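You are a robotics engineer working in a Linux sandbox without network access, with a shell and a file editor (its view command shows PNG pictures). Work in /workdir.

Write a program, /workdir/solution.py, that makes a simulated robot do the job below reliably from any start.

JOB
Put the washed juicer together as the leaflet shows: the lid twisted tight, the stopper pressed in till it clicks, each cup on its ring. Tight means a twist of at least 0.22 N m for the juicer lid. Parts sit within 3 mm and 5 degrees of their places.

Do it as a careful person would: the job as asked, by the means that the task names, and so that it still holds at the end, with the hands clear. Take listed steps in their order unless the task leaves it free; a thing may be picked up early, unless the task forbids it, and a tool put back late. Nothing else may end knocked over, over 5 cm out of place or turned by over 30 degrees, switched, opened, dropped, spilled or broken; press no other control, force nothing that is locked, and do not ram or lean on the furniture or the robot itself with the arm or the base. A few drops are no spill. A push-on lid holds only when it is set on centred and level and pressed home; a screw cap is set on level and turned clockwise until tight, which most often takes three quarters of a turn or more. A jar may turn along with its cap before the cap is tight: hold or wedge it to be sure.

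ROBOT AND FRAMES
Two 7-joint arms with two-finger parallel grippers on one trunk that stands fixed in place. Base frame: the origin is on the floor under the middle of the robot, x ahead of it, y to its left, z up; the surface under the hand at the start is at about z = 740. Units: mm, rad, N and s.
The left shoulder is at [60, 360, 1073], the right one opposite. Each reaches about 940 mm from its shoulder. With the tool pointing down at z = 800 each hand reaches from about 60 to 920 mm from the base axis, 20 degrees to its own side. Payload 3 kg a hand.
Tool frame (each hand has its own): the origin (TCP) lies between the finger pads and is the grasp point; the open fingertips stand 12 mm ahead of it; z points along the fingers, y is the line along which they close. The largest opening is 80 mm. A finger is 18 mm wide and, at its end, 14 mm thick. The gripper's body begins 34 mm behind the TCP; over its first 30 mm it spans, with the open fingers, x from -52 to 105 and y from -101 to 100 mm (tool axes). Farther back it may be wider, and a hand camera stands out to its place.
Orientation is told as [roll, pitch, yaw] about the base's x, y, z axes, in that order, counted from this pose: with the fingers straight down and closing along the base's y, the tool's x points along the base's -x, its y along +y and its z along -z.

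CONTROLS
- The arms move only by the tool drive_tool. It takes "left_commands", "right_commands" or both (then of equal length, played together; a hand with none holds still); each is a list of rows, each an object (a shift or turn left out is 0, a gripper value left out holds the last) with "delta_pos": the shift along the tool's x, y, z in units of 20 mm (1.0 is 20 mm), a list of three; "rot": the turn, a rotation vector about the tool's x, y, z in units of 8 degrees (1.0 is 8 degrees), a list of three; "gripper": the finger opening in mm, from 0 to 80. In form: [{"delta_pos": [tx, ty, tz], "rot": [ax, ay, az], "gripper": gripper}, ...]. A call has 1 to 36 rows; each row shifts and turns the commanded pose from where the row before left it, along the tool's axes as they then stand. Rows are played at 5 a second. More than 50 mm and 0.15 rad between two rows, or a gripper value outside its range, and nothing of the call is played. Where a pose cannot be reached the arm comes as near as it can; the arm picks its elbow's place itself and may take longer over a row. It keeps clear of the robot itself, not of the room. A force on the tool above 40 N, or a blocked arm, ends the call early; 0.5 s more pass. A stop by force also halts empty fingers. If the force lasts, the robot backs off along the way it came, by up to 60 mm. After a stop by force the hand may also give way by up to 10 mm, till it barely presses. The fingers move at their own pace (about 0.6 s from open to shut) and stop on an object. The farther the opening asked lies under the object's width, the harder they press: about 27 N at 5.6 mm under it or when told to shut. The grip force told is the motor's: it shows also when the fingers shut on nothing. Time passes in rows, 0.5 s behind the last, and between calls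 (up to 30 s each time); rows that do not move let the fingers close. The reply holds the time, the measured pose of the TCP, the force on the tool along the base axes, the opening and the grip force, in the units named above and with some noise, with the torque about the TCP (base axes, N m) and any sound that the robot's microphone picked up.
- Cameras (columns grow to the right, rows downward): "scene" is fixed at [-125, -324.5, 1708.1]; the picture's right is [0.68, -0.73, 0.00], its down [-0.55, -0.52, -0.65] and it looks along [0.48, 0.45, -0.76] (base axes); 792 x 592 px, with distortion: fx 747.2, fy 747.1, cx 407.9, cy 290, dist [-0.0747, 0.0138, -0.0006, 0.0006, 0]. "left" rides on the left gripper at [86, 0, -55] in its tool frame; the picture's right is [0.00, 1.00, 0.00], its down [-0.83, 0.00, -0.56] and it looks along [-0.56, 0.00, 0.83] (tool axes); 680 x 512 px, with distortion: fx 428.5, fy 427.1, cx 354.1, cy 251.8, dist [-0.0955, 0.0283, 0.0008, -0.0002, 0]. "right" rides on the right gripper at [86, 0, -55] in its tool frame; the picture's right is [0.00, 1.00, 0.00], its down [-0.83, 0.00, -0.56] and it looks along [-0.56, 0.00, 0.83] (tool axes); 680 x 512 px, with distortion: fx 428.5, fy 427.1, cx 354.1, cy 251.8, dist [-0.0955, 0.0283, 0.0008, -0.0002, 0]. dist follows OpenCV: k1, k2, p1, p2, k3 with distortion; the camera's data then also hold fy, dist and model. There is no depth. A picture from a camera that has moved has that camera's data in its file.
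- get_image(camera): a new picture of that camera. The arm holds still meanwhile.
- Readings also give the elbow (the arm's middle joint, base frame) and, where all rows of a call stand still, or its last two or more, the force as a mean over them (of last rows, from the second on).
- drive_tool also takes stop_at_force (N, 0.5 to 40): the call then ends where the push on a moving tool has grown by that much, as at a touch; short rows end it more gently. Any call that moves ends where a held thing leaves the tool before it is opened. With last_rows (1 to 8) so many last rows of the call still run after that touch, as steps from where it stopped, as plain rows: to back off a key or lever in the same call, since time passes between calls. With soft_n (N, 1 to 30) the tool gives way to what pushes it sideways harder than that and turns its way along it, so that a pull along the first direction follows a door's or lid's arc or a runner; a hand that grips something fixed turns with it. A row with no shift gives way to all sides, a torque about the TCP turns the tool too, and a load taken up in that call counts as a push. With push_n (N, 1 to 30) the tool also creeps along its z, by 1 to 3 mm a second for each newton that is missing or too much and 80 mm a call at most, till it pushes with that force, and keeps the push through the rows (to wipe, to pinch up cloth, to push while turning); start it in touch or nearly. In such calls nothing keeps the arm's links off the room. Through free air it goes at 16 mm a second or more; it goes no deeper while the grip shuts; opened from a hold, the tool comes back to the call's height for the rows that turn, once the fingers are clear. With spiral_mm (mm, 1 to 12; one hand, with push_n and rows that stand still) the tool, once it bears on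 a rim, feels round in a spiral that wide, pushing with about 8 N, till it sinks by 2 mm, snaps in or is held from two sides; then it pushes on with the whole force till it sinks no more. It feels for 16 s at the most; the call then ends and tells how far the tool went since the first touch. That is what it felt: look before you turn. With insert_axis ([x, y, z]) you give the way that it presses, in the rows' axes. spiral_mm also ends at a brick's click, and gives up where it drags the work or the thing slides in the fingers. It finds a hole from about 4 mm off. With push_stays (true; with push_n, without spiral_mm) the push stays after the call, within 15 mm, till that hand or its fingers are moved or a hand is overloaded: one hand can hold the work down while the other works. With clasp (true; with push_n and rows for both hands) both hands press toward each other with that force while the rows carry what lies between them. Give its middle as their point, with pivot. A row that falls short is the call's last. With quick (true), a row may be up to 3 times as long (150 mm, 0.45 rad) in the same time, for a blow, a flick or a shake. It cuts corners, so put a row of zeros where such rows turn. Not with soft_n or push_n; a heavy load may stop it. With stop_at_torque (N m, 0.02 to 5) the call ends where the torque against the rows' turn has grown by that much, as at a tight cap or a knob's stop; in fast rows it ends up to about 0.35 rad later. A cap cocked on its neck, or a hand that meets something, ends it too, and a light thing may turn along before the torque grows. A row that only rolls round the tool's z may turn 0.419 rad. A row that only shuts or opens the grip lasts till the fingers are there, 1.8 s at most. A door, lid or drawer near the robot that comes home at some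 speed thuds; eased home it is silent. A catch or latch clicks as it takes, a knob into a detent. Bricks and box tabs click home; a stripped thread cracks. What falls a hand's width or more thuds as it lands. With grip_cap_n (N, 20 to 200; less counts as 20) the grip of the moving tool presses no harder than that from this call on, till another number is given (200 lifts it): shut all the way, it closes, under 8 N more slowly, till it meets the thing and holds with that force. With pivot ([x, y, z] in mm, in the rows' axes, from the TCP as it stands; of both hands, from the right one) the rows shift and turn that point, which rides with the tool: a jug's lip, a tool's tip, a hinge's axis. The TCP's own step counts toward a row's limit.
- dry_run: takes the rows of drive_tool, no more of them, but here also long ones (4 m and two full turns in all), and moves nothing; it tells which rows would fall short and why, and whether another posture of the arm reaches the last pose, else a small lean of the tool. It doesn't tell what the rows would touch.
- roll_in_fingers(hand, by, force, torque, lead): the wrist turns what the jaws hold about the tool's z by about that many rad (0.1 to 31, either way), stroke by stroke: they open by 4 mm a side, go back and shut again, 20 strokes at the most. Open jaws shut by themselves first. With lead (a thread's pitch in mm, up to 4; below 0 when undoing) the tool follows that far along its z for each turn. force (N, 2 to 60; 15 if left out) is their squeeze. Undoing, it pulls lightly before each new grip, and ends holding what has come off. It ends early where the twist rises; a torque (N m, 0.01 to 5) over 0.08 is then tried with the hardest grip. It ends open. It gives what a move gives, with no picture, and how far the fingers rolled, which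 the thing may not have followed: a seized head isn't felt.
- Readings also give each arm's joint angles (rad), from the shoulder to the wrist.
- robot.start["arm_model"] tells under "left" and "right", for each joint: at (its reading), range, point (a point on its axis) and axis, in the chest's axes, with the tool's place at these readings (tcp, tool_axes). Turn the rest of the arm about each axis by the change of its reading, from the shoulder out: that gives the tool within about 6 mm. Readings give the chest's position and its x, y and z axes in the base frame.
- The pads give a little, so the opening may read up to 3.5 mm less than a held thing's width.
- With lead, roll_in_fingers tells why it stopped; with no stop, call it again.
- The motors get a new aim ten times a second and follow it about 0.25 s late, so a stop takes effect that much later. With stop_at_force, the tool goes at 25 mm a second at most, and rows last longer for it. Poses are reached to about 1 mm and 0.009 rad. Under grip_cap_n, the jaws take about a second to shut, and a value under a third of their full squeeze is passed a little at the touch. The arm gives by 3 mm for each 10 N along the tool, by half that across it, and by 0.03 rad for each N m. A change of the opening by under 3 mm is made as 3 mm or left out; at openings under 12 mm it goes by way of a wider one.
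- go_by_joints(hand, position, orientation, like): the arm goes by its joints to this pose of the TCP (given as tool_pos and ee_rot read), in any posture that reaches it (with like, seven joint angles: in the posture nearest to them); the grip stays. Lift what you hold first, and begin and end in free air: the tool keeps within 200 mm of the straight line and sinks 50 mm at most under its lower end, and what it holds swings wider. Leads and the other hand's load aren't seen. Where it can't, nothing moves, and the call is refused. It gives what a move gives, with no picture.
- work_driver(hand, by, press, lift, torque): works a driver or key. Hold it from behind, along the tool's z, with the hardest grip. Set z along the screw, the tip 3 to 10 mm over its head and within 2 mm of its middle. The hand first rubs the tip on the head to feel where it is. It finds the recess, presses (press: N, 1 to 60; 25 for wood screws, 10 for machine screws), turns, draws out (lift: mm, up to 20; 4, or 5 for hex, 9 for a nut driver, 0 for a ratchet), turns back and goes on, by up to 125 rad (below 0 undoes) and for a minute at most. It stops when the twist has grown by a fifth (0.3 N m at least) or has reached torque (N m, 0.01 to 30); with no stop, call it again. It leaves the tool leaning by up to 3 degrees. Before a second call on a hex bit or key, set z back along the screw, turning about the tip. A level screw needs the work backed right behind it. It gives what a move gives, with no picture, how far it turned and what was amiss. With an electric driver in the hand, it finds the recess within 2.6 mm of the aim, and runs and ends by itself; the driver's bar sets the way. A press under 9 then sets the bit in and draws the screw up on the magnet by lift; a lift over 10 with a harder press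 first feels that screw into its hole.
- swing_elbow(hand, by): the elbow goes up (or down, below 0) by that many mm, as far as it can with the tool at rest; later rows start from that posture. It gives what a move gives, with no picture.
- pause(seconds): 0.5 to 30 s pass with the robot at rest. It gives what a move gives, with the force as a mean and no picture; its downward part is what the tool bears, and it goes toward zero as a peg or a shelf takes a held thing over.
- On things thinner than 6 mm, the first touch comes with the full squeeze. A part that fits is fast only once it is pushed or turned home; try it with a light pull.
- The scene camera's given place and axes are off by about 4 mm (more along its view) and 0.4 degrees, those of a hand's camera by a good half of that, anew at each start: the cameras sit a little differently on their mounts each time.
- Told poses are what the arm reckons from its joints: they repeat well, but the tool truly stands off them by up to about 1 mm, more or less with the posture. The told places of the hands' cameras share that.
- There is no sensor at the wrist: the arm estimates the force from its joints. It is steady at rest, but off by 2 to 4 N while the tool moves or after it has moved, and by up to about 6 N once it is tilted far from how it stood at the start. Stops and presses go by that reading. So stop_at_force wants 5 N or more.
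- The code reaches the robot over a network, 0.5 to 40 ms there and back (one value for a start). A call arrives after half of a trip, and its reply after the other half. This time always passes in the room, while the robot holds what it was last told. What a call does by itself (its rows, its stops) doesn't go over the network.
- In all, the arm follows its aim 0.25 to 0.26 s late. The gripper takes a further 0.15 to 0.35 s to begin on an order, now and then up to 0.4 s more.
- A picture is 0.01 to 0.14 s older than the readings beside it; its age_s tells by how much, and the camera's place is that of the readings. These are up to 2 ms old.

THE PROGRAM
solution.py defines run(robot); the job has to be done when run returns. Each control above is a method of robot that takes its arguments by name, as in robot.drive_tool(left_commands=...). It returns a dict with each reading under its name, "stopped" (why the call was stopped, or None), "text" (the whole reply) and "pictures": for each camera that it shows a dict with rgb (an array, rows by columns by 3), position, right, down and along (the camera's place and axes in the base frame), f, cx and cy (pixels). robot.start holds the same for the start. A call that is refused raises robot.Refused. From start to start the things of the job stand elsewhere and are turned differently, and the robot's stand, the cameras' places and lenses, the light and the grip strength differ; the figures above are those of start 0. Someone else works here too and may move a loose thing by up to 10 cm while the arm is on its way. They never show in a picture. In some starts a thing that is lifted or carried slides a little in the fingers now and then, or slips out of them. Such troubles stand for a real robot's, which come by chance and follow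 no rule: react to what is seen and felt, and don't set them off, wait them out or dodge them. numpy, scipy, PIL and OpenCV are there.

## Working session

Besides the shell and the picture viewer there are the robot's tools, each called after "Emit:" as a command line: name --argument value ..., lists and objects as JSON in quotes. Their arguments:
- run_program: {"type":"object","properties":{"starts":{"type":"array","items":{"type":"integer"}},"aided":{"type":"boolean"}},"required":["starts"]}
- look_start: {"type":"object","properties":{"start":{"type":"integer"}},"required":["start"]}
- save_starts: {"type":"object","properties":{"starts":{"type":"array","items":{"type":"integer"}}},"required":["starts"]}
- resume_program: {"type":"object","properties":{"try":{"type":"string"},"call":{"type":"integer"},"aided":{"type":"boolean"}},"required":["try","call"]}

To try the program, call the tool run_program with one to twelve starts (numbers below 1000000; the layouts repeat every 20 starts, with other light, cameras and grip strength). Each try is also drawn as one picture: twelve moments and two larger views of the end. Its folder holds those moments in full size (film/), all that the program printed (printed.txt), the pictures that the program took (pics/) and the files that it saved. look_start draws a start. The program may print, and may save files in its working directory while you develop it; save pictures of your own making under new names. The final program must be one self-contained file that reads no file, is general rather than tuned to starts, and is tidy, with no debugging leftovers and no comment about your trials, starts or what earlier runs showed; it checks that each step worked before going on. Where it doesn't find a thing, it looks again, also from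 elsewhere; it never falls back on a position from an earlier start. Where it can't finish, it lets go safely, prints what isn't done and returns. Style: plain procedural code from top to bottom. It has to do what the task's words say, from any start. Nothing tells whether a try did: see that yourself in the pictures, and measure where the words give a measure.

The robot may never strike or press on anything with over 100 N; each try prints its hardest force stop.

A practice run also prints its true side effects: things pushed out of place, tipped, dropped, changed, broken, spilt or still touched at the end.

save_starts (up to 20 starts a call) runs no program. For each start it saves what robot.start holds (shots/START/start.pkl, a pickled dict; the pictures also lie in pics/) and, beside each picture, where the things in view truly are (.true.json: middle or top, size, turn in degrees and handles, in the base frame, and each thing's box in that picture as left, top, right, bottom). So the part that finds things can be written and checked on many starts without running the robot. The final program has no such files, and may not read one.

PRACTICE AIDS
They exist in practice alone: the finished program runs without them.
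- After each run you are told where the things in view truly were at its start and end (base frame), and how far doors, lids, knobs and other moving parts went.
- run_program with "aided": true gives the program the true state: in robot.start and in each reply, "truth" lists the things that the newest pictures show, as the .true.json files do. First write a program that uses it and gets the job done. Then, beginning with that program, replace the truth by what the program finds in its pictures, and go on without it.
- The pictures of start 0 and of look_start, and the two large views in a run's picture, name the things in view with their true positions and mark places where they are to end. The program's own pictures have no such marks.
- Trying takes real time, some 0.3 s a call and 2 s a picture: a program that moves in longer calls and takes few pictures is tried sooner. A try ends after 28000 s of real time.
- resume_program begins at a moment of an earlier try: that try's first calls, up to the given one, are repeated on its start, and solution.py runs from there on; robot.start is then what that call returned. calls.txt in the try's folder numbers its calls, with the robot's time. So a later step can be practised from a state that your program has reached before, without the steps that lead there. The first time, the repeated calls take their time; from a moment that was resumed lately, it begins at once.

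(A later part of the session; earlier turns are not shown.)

```bash
cd /workdir; ls; ls src dev; wc -l src/*.py; cat src/h_*.py
```

```text
data
dev
dump.py
dump2.py
pics
runs
shots
solution.py
solution_037.py
src
src_bak_0640
start0
dev:
_e.py
bias.py
build.py
bundle.py
drill.py
e1.py
e10.py
e11.py
e2.py
e3.py
e4.py
e5.py
e6.py
e7.py
e8.py
e9.py
ed.py
fake.py
fake2.py
heights.py
ik.py
lg.sh
lib0.py
lib1.py
m1.py
m2.py
m3.py
m4.py
m5.py
m6.py
m7.py
m8.py
m9.py
meas.py
mk.py
mount0.pkl
pl.py
rep.sh
rv.py
slips.py
stats.py
t1.py
t10.py
t11.py
t12.py
t13.py
t14.py
t15.py
t16.py
t17.py
t18.py
t19.py
t2.py
t20.py
t21.py
t22.py
t23.py
t24.py
t25.py
t26.py
t27.py
t28.py
t3.py
t30.py
t31.py
t32.py
t33.py
t34.py
t35.py
t36.py
t37.py
t38.py
t39.py
t4.py
t40.py
t41.py
t42.py
t43.py
t44.py
t45.py
t46.py
t47.py
t48.py
t49.pkl
t49.py
t49b.py
t5.py
t50.py
t6.py
t60.py
t61.py
t62.py
t7.py
t8.py
t9.py
tries.py
tune.py
vt.py
wrap.py

src:
a_head.py
b_shapes.py
c_vision.py
d_search.py
e_arms.py
f_plan.py
g_look.py
h_job.py
   84 src/a_head.py
  174 src/b_shapes.py
  208 src/c_vision.py
  192 src/d_search.py
  289 src/e_arms.py
  266 src/f_plan.py
  186 src/g_look.py
  428 src/h_job.py
 1827 total
# ---------------------------------------------------------------- taking and putting

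# How far, and in which direction from the hand's heading, a part that catches is tried off its seat.
RETRIES = [(0, 0), (0, 0), (1.2, 180), (1.2, 0), (2.4, 180), (2.4, 0), (1.2, 90), (1.2, 270), (3.6, 180), (3.6, 0),
           (2.2, 70), (2.2, 250)]


def settle(hand, pose):
    """Makes a short move to a pose, and a second one if the arm has stuck short of it."""
    for _ in range(2):
        if np.linalg.norm((pose - pose_of(hand))[:3]) > 0.35 or abs(pose - pose_of(hand))[3:].max() > 0.008:
            move(hand, pose, step=15)
    check_hold(hand)


def centre_on(hand, name, pose, close=False):
    """Looks at a part that is to be taken, and moves the pose for that with it. From close by, the
    fingers may hide too much of it."""
    old = where[name]
    spreads = [leeway(name, old, 2.0, 2.0), leeway(name, old, 5.0, 8.0)]
    quality, place = best_fit([look(hand)], name, old, spreads, carry(old, SHAPES[name]['middle']))
    if close and quality < 0.36 and tilt_of(old) > FALLEN:
        return pose
    if quality < 0.3 or np.linalg.norm(carry(place - old, SHAPES[name]['middle'])) > 10:
        lose(name)
        raise Trouble('the %s is not where it was' % name)
    if tilt_of(old) < 2 * DEG:
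        place[2, 3] = old[2, 3]
    where[name] = place
    return pose_from(hand, place @ np.linalg.inv(old) @ tool_frame(pose))


def reach_for(name, hand, pose, width):
    """Brings the open fingers round a part; gives the pose in which they are to shut."""
    park(OTHER[hand])
    set_grip(hand, min(width + WIDER, 80))
    travel(hand, way_for('take', name, pose)[0])
    pose = centre_on(hand, name, pose)
    move(hand, moved(pose, -45 * tool_axes(pose)[:, 2]), step=15, stop_at_force=10)
    if feel(hand, pose) > 4.5:
        raise Trouble('something is in the way to the ' + name)
    return centre_on(hand, name, pose, close=True)


def take(name, key, pose):
    """Takes a part by a hold, and lifts it clear."""
    (hand, (_, width, _, on_wall)), hold = key[:2], GRIPS[name]
    state['failed'].append((name, key))
    pose = reach_for(name, hand, pose, width)
    settle(hand, pose)
    drive(hand, [{'gripper': width + 6}, {'gripper': hold['shut']}, {}])
    found = reading(hand, 'grip_width')
    as_expected = any(abs(found + 1 - waist[1]) <= max(2.8, 0.09 * waist[1]) for waist in hold['waists'])
    if not (as_expected or on_wall or hold['shut']):
        set_grip(hand, min(width + WIDER, 80))
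        lose(name)
        raise Trouble('the %s is not as wide as it should be' % name)
    place = where.pop(name)
    if name == 'gate' and tilt_of(place) < FALLEN:
        place = place @ upright([0, 0, 0], wrap(pose[5] + (found < 16) * np.pi / 2 - yaw_of(place), np.pi))
    held[hand], state['found'] = (name, np.linalg.inv(tool_frame(pose_of(hand))) @ place), place[:3, :3]
    check_hold(hand)
    state['failed'].pop()
    move(hand, *way_for('seat', name, pose)[-2::-1] if raised(name, place) else [moved(pose, 30 * UP)], step=12)
    check_hold(hand)


def aim(hand, place, pose):
    """The pose, near the given one, in which the hand holds its load upright at a place."""
    name, inside = held[hand]
    yaw, period = yaw_of(tool_frame(pose) @ inside), SHAPES[name]['period']
    yaw += wrap(yaw_of(place) - yaw, period) if period else 0
    return pose_from(hand, upright(place[:3, 3], yaw) @ np.linalg.inv(inside))


def back_off(hand, way):
    """Goes back along a way."""
    offset = (pose_of(hand) - way[-1]) * [1, 1, 0, 1, 1, 1]
    move(hand, *[pose + offset for pose in way[-3::-1]], step=15, stop_at_force=12)


def let_go(hand, way):
    """Opens the fingers and backs off along the way by which the load came."""
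    name, inside = held.pop(hand)
    where[name] = tool_frame(pose_of(hand)) @ inside
    set_grip(hand, min(reading(hand, 'grip_width') + GRIPS[name]['play'], 80))
    back_off(hand, way)


def set_aside(hand, fallen=False):
    """Puts the load of a hand down on the table. One that had fallen over is looked at from all sides."""
    name = held[hand][0]
    place, pose = plan_to_leave(hand)
    standing = tilt_of(place) < FALLEN
    state['blocked'].append(place[:3, 3])
    travel(hand, way_for('leave', name, pose)[0])
    if standing:
        see_load(hand, look(hand))
        pose = aim(hand, place, pose)
    way = way_for('leave', name, pose)
    settle(hand, way[0])
    move(hand, way[1], step=15, stop_at_force=10)
    if feel(hand, moved(pose, -8 * UP), step=2.5) > 14:
        raise Trouble('something is in the way on the table')
    state['blocked'].pop()
    let_go(hand, way)
    if standing and not fallen:
        where[name] = upright([*where[name][:2, 3], TABLE], yaw_of(where[name]))
        centre_on(hand, name, pose)
    else:
        lose(name)
        find(name)


def shove(name, hand, first, last):
    """Pushes a part along the table with the fingertips."""
    park(OTHER[hand])
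    set_grip(hand, 8)
    travel(hand, way_for('take', name, first)[0])
    if feel(hand, first) < 4.5:
        move(hand, last, step=5, stop_at_force=12)
    move(hand, way_for('take', name, pose_of(hand))[0], step=15)
    lose(name)
    find(name)


def move_on_table(name):
    """Moves a part to a better place. If there is no room to take it, moves a part that is in the way,
    or tries a tight hold, or pushes it."""
    _, key, pose = spare_take(name, where[name], scene(name))
    if not key:
        loose = [thing for thing in scene(name, *state['built']) if thing[0] in SEATS]
        for other, place in sorted(loose, key=lambda thing: np.linalg.norm((thing[1] - where[name])[:2, 3]))[:3]:
            if spare_take(name, where[name], scene(name, other))[1] and spare_take(other, place, scene(other))[1]:
                return move_on_table(other)
        _, key, pose = spare_take(name, where[name], scene(name), TIGHT)
    missed = sum(failure[0] == name for failure in state['failed'])
    push = plan_to_shove(name) if not key or missed % 3 == 2 else None
    if push:
        state['failed'].append((name, None))
        return shove(name, *push)
    if not key:
        raise Trouble('no hand can get at the ' + name)
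    fallen = tilt_of(where[name]) > FALLEN
    take(name, key, pose)
    set_aside(key[0], fallen)


def fetch(name):
    """Takes a part so that it can go on its seat, after moving it on the table if it is hard to get at.
    Gives the hand and its pose for the seat."""
    for tries in range(4):
        takes, seats = options('take', name, where[name], scene(name)), options('seat', name, seat(name), scene(name))
        key = cheapest(takes, seats)
        surplus = takes[key][0] - 180 if key else np.inf
        if key and (tries or surplus < 0 or surplus < spare_take(name, where[name], scene(name))[0]):
            take(name, key, takes[key][1])
            return key[0], seats[key][1]
        move_on_table(name)
    raise Trouble('no hand can bring the %s to its seat' % name)


def line_up(hand, name, pose):
    """Sees the load and its seat in one picture; gives the pose that brings them together."""
    view = look(hand)
    see_load(hand, view)
    return aim(hand, see_seat(name, view), pose)


def height_of_load(hand):
    name, inside = held[hand]
    return (tool_frame(pose_of(hand)) @ inside)[2, 3] - seat(name)[2, 3]


def turn_in_auger(hand):
    """Turns the auger under a light push till it drops on to the hexagon of the shaft."""
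    for _ in range(18):
        if height_of_load(hand) < 8:
            return
        drive(hand, [{'rot': [0, 0, 1 / 6]}] * 3, push_n=5)
        check_hold(hand)


def lower(hand, name, way):
    """Lets the load down on to its seat; where it catches, lifts it and tries a little to one side.
    Gives the way by which it went."""
    settle(hand, way[0])
    for step in way[1:-1]:
        if feel(hand, step) > 4.5:
            raise Trouble('something is in the way of the ' + name)
    pose = way[-1]
    for far, angle in RETRIES:
        way = way_for('seat', name, line_up(hand, name, pose))
        aside = far * heading(pose[5] + angle * DEG)
        pose = moved(way[-1], aside)
        settle(hand, moved(way[-2], aside))
        for lift in np.arange(way[-2][2] - pose[2] - 8, 0, -16):
            if feel(hand, moved(pose, lift * UP), step=2.5) > 2:
                break
        else:
            feel(hand, moved(pose, -3 * UP), step=2.5)
        if name == 'auger' and 8 < height_of_load(hand) < 17:
            turn_in_auger(hand)
            feel(hand, np.append(pose[:3] - 3 * UP, pose_of(hand)[3:]), step=2.5)
        if height_of_load(hand) < (6.5 if name == 'lid' or 'cup' in name else 3):
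            return way_for('seat', name, pose)
        move(hand, moved(pose_of(hand), (way[-2] - pose_of(hand))[2] * UP), step=10)
        check_hold(hand)
    raise Trouble('the %s does not go on to its seat' % name)


def twist(hand, last_yaw):
    """Turns the lid that a hand grips clockwise, at most to a yaw; tells whether it is tight then.
    The torque reading is noisy, so it has to stay well over what is asked."""
    torques = []
    for _ in range(80):
        left = pose_of(hand)[5] - last_yaw
        if left < 6 * DEG:
            return False
        if len(torques) > 9 or not torques:
            rows = [{'rot': [0, 0, 0.42]}] * min(int(left / (3.4 * DEG)), 16)
            torques = [0.0] if drive(hand, rows, push_n=5, stop_at_torque=0.4)['stopped'] else []
        else:
            drive(hand, [{'rot': [0, 0, 0.1]}, {}, {}])
            torques.append(reading(hand, 'wrist_torque')[2])
            if torques[-1] > 0.75 or np.mean(torques[-2:]) > 0.6 or sum(torques[-6:]) > 6 * 0.48:
                return True
    return False


def stroke_of(hand):
    """A cost, and the poses at the two ends of the longest turn that a hand can give the lid."""
    z, width = GRIPS['lid']['waists'][0][:2]
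    poses = unwound(hand, [[*where['lid'][:3, 3] + z * UP, 0, 0, yaw] for yaw in np.arange(0, 360, 10) * DEG])
    poses = poses[np.argsort(poses[:, 5])]
    room, beyond = clearance(hand, poses, width + WIDER, scene('lid'), PARKED[OTHER[hand]])
    costs = np.where((room.min(1) > 12) & (beyond == 0), strain(hand, poses), np.inf)
    free = np.nonzero(costs < costs.min() + 5)[0]
    stroke = poses[max(np.split(free, np.nonzero(np.diff(free) > 1)[0] + 1), key=len)]
    if len(stroke) < 3:
        return np.inf, None, None
    return costs.min() + 5 * max(22 - len(stroke), 0), stroke[-1], stroke[0]


def tighten_lid():
    """Screws the lid down, stroke by stroke. The bowl turns along to the side of its notch; once the
    lid is tight, both are turned back to the middle."""
    hand, width = min(HANDS, key=lambda hand: stroke_of(hand)[0]), GRIPS['lid']['waists'][0][1]
    cost, first, last = stroke_of(hand)
    if cost == np.inf:
        raise Trouble('no room to turn the lid')
    pose, tight = reach_for('lid', hand, first, width), False
    for _ in range(8):
        settle(hand, pose)
        set_grip(hand, 0)
        tight = twist(hand, last[5])
        end = pose_of(hand)
        move(hand, end + [0, 0, 0, 0, 0, (4.5 if tight else 1) * DEG], turn=0.03)
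        set_grip(hand, width + WIDER)
        if tight:
            break
        pose[:3] = end[:3]
        move(hand, pose, turn=0.4)
    move(hand, moved(pose_of(hand), 75 * UP), step=15, stop_at_force=12)
    where['lid'][2, 3] = seat('lid')[2, 3]
    if not tight:
        raise Trouble('the lid does not get tight')
    check_seated(hand, 'lid')


def resting(name):
    """Where a part comes to rest on its seat: the lid is higher till it is screwed down."""
    return frame(4 * UP * (name == 'lid' and name not in state['built'])) @ seat(name)


def sits(name):
    """Whether a part is on its seat. The seal only has to be on its shaft, as it is pressed down later."""
    place, ideal, period = where[name], resting(name), SHAPES[name]['period']
    off = np.linalg.norm((place - ideal)[:3, 3] * ([0.6, 0.6, 0.07] if name == 'seal' else 1))
    turn = wrap(yaw_of(place) - yaw_of(ideal), period) if period else 0
    if off > (2.3 if 'cup' in name else 3) or max(tilt_of(place), abs(turn)) > (25 if name == 'seal' else 5) * DEG:
        return False
    where[name] = upright([*place[:2, 3], ideal[2, 3]], yaw_of(place))
    return True


def check_seated(hand, name):
    """Looks at a part that has been let go, and notes where it sits."""
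    view = look(hand)
    see_seat(name, view)
    quality, where[name] = on_seat(name, resting(name), [view])
    if quality < SEEN:
        lose(name)
    if quality < SEEN or not sits(name):
        raise Trouble('the %s does not sit right' % name)


def touch_top(hand, name, pose):
    """Comes down with the fingertips on to a part that is on its seat; gives how high its top is felt."""
    axes = tool_axes(pose)
    edge = 12 * axes[:, 2] - 9 * np.sign(round(axes[2, 0], 1)) * axes[:, 0]
    pose = np.append(where[name][:3, 3] + SHAPES[name]['height'] * UP - edge, pose[3:])
    travel(hand, moved(pose, 25 * UP))
    settle(hand, moved(pose, 12 * UP))
    feel(hand, moved(pose, -4 * UP), step=1.5)
    return (pose_of(hand) - pose)[2]


def press_seal():
    """Pushes the seal down its shaft, which stands between the fingers."""
    where['seal'] = seat('seal')
    seats = options('seat', 'seal', where['seal'], scene('seal'))
    if not seats:
        raise Trouble('no hand can get at the seal')
    key = min(seats, key=lambda key: seats[key][0] + np.linalg.norm((pose_of(key[0]) - seats[key][1])[:3]))
    hand = key[0]
    park(OTHER[hand])
    set_grip(hand, 21)
    touch_top(hand, 'seal', seats[key][1])
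    nudge(hand, -3)
    high = pose_of(hand)[2] - 12 - where['seal'][2, 3] - SHAPES['seal']['height']
    nudge(hand, 60)
    if high > 3:
        raise Trouble('the seal does not go down')


def press_stopper():
    """Presses the stopper till it snaps in, while the other hand holds the far side of the bowl down."""
    presser = 'left' if where['stopper'][1, 3] > where['gate'][1, 3] else 'right'
    holder = OTHER[presser]
    park(holder)
    for hand, name in ((presser, 'stopper'), (holder, 'gate')):
        inward = (where['bowl'] - where[name])[:2, 3]
        pose = unwound(hand, [*where[name][:3, 3], 0, -15 * DEG, np.arctan2(inward[1], inward[0])])
        set_grip(hand, 0)
        if abs(touch_top(hand, name, pose)) > 4:
            raise Trouble('the top of the %s is not felt where it should be' % name)
    nudge(holder, -1)
    depth = 0
    while not state['snapped'] and depth < 16 and reading(presser, 'ft_force')[2] < 34:
        nudge(presser, -1.5)
        depth += 1.5
    nudge(presser, depth + 25)
    nudge(holder, 25)
    if not state['snapped']:
        raise Trouble('the stopper does not click')


def put_on(name):
    state['snapped'] = False
    if not sits(name):
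        hand, pose = fetch(name)
        travel(hand, way_for('seat', name, pose)[0])
        way = way_for('seat', name, line_up(hand, name, pose))
        try:
            way = lower(hand, name, way)
        except Trouble:
            back_off(hand, way)
            raise
        let_go(hand, way)
        check_seated(hand, name)
    state['built'].append(name)


def make_room(name):
    """Moves a part out from where the juicer, as it grows, would shut it in."""
    then = spare_take(name, where[name], scene_at(name))[0]
    if then > 200 and spare_take(name, where[name], scene(name))[0] <= then - 200:
        move_on_table(name)


def empty_hands():
    for hand in HANDS:
        if pose_of(hand)[2] < 1100:
            move(hand, moved(pose_of(hand), 60 * UP), step=15, stop_at_force=12)
            check_hold(hand)
    for hand in list(held):
        set_aside(hand)


def put_down(hand):
    """The last resort for a load that cannot be set aside: lowers it till it touches, and lets it go."""
    top = pose_of(hand)
    feel(hand, np.array([*top[:2], TABLE + 15, *top[3:]]))
    let_go(hand, [top, top, pose_of(hand)])


def recover():
    """Gets the hands up and empty, and finds what has gone missing."""
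    empty_hands()
    for name in list(state['lost']):
        find(name)


def persist(step, *arguments):
    """Does a step, and after a mishap does it again; tells whether it worked."""
    for attempt in range(8):
        try:
            if attempt:
                recover()
            step(*arguments)
            return True
        except (Trouble, state['robot'].Refused) as trouble:
            print('Trouble:', trouble)
    return False


def run(robot):
    for store in (where, held, mount, state):
        store.clear()
    state.update(robot=robot, readings=robot.start, area=(470, -470, 900), built=['motor'], failed=[], blocked=[],
                 lost={}, snapped=False)
    after = {'seal': ('press the seal down', press_seal), 'lid': ('twist the lid tight', tighten_lid),
             'stopper': ('press the stopper in', press_stopper)}
    steps = [('find the parts', survey)] + [('get at the ' + name, make_room, name) for name in SEATS]
    for name in SEATS:
        steps.append(('put the %s on' % name, put_on, name))
        if name in after:
            steps.append(after[name])
    while steps and persist(*steps[0][1:]):
        steps.pop(0)
    state['lost'].clear()
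    if held and not persist(empty_hands):
        for hand in list(held):
            persist(put_down, hand)
    for hand in HANDS:
        persist(park, hand)
    print('Not done: ' + ', '.join(step[0] for step in steps) if steps else 'The juicer is put together.')
```

```bash
cd /workdir; cat src/g_*.py
```

```text
# ---------------------------------------------------------------- looking round

# Where the left hand looks from, as x, y, pitch and yaw in degrees; the right hand mirrors it.
STATIONS = [(560, 330, 0, 70), (640, 340, 0, 0), (640, 340, 22, 0), (450, 340, 28, 0),
            (450, 120, 28, 0), (640, 120, 22, 0), (640, 120, 0, 0), (560, 260, 0, -90)]
LOOK_HEIGHT = 1085
LOW, HIGH = np.array([230, -480]), np.array([1000, 740])
SURE, SEEN = 0.42, 0.25


def look_from(hand, pose):
    park(OTHER[hand])
    set_grip(hand, 80)
    travel(hand, pose)
    return look(hand)


def sweep():
    """Pictures of the whole table."""
    views = []
    for hand in HANDS:
        poses = np.array([[x, SIDE[hand] * y, LOOK_HEIGHT, 0, pitch * DEG, SIDE[hand] * yaw * DEG]
                          for x, y, pitch, yaw in STATIONS])
        room = clearance(hand, poses, 80, scene(), PARKED[OTHER[hand]])[0].min(1)
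        views += [look_from(hand, pose) for pose in poses[room > 20]]
    return views


def views_of(point, heights, number=3):
    """Pictures of a point from several sides, each from the least of the heights over it that is safe."""
    stations = {hand: [] for hand in HANDS}
    for hand in HANDS:
        for yaw in np.arange(-135, 136, 45) * DEG:
            poses = unwound(hand, [[*point + high * UP - ahead * (high + 40) * heading(yaw), 0, pitch * DEG, yaw]
                                   for pitch, ahead in ((-10, 0.6), (0, 0.4), (22, 0.08)) for high in heights])
            room, beyond = clearance(hand, poses, 80, scene(), PARKED[OTHER[hand]])
            costs = strain(hand, poses) + 0.3 * (poses[:, 2] - point[2]) + 10 * yaw ** 2 - 0.05 * SIDE[hand] * point[1]
            costs = np.where((room.min(1) > 25) & (beyond == 0), np.minimum(costs, 900), 999)
            stations[hand].append((costs.min(), yaw, poses[costs.argmin()]))
        stations[hand] = sorted(stations[hand], key=lambda station: station[0])[:number]
    hand = min(HANDS, key=lambda hand: sum(station[0] for station in stations[hand]))
    in_turn = sorted(stations[hand], key=lambda station: station[1])
    return [look_from(hand, pose) for cost, _, pose in in_turn if cost < 900]


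def better(*findings):
    """The best of some findings, each a (quality, place)."""
    return max(findings, key=lambda finding: finding[0])


def best_fit(views, name, place, spreads, pivot=None):
    """Fits a thing within each spread in turn; a later, wider one has to fit clearly better, the more so
    the fewer edges there are to tell by. Gives how well the views bear the thing out, and its place.
    Colour counts less than in a search, as it fades in shadow."""
    results = [fit(views, [(name, place)], surroundings(name), spread, pivot) for spread in spreads]
    qualities = np.array([merit(result, 0.45) for result in results])
    k = np.argmax(qualities - np.linspace(0, 1.3 / (results[0]['count'] + 15) ** 0.5, len(spreads)))
    return qualities[k], results[k]['motion'] @ place


def surroundings(*without):
    """All things but the named ones, with those in the hands."""
    loads = [(name, tool_frame(pose_of(hand)) @ inside) for hand, (name, inside) in held.items() if name not in without]
    return scene(*without) + loads


def on_seat(name, ideal, views):
    """Looks for a part on its seat, where it may be cocked."""
    turn = 2.0 * bool(SHAPES[name]['period'])
    spreads = [freedom([1.2, 1.2, 0.7], [0.5, 0.5, turn]), freedom([4, 4, 5], [5, 5, 2 * turn])]
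    return best_fit(views, name, ideal, spreads, carry(ideal, SHAPES[name]['middle']))


def anyhow(views, name, low, high, spots=()):
    """Looks for a part that stands or lies on the table between two corners."""
    low = np.maximum(low, [state['table'][:, 0].min() - 80, LOW[1]])
    high = np.maximum(high, low + 100)
    spots = [*spots, *odd_spots(views, name, low, high)]
    return better(search(views, name, low, high), search_fallen(views, name, spots))


def right_way_up(views, place):
    """The gate differs from itself upside down only by the taper at its foot, which shows as a double edge."""
    middle = SHAPES['gate']['middle']
    ways = [place, place @ shifted(np.array([0, 0, 0, 0, np.pi, 0]), middle)]
    findings = [best_fit(views, 'gate', way, [leeway('gate', way, 1.5, 2)], carry(way, middle)) for way in ways]
    return max(findings, key=lambda finding: finding[0] - 0.02 * finding[1][2, 2])


def look_closer(name, quality, place):
    """Looks from close by at a part that seems to have fallen over, or that has been seen only dimly."""
    if quality == 0 or quality > SURE and tilt_of(place) < FALLEN and name != 'gate':
        return quality, place
    where[name] = place
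    spot = np.append(carry(place, SHAPES[name]['middle'])[:2], TABLE)
    views = views_of(spot, SHAPES[name]['reach'] + np.array([60, 90, 120, 170, 230]))
    del where[name]
    if views:
        quality, place = better(search(views, name, spot[:2] - 25, spot[:2] + 25), search_fallen(views, name, [spot]))
    return right_way_up(views, place) if views and name == 'gate' and quality > SEEN else (quality, place)


def find(name):
    """Looks for a lost part: on its seat if it was lost there, on the table close by, then all over."""
    near, goal, views, best = state['lost'][name], seat(name), [], (0.0, None)
    if near[2] > TABLE + 4 and np.linalg.norm((near - goal[:3, 3])[:2]) < 80:
        seen = views_of(goal[:3, 3], (130, 180, 230))
        best = better(best, on_seat(name, goal, seen), on_seat(name, frame(12 * UP) @ goal, seen))
    if best[0] < SURE:
        below = np.append(near[:2], TABLE)
        views = views_of(below, (200, 270, 345))
        best = better(best, look_closer(name, *anyhow(views, name, near[:2] - 170, near[:2] + 170, [below])))
    if best[0] < SURE:
        best = better(best, look_closer(name, *anyhow(views + sweep(), name, LOW, HIGH)))
    if best[0] < SEEN:
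        raise Trouble('the %s is not to be seen' % name)
    where[name] = best[1]
    del state['lost'][name]


def lose(name):
    state['lost'][name] = carry(where.pop(name), SHAPES[name]['middle'] * [1, 1, 0])


def note_area():
    """Notes how far the things reach to the left, to the right and to the back: so far there is no wall."""
    skin = np.vstack([carry(place, SHAPES[name]['skin']) for name, place in scene()])
    state['area'] = (max(skin[:, 1].max() + 25, 470), min(skin[:, 1].min() - 25, -470), skin[:, 0].max() + 25)
    state['table'] = cv2.convexHull(np.array([place[:2, 3] for _, place in scene()], np.float32))[:, 0]


def survey():
    """Finds all things, and from them the true places of the cameras and the room there is to work in."""
    views, doubtful = sweep(), []
    for name in list(SHAPES)[:-2]:
        quality, place = search(views, name, LOW, HIGH, 3.0 if name in ('motor', 'leaflet') else 1.5)
        if name == 'motor':
            if quality < SEEN:
                raise Trouble('the motor is not to be seen')
            ways_round = [place, place @ upright([0, 0, 0], np.pi)]
            results = [fit(views, [(name, place)], [], on_table(name)) for place in ways_round]
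            k = np.argmax([merit(result) for result in results])
            where[name] = results[k]['motion'] @ ways_round[k]
            calibrate(views, [name])
        elif quality > SEEN or name in SEATS:
            where[name] = place
        if name in SEATS and quality < SURE:
            doubtful.append(name)
    for _ in range(2):
        calibrate(views, [name for name in where if name != 'leaflet' and name not in doubtful])
    for name in doubtful:
        lose(name)
    note_area()
    for name in doubtful:
        find(name)
    note_area()


def see_load(hand, view):
    """Measures how a part sits in the fingers; if it has slid, till the result stays the same."""
    name = held[hand][0]
    turn, axes = bool(SHAPES[name]['period']), upright([0, 0, 0], pose_of(hand)[5])[:3, :3]
    along = 2.5 if GRIPS[name]['waists'][0][3] and not turn else 1.2
    spreads = [freedom([along, 0.8, 0.8], [0.7, 0.7, 3 * turn], axes),
               freedom([along, 0.8, 7], [0.7, 1.2, 3 * turn], axes),
               freedom([4, 1.5, 7], [4, 8, 8 * turn], axes)]
    for _ in range(4):
        old = view['tool'] @ held[hand][1]
        quality, place = best_fit([view], name, old, spreads, view['tool'][:3, 3])
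        if quality > SEEN:
            held[hand] = (name, np.linalg.inv(view['tool']) @ place)
        if quality > SEEN and np.linalg.norm((place - old)[:3, 3]) < 3.5:
            return


def see_seat(name, view):
    """Measures where the seat of a part is. The bowl and the lid can only be near the axis of the motor."""
    base = SEATS[name][0]
    old = upright([*where['motor'][:2, 3], where[base][2, 3]], yaw_of(where[base]))
    spreads = [freedom([1.2, 1.2, 0.5], [0, 0, {'motor': 0.2, 'bowl': 2.5, 'lid': 0}[base]])]
    quality, place = best_fit([view], base, old, spreads + [on_table(base, 4, 1)] * (base == 'motor'))
    if quality > SEEN:
        where[base] = upright([*place[:2, 3], old[2, 3]], yaw_of(place))
    return seat(name)
```

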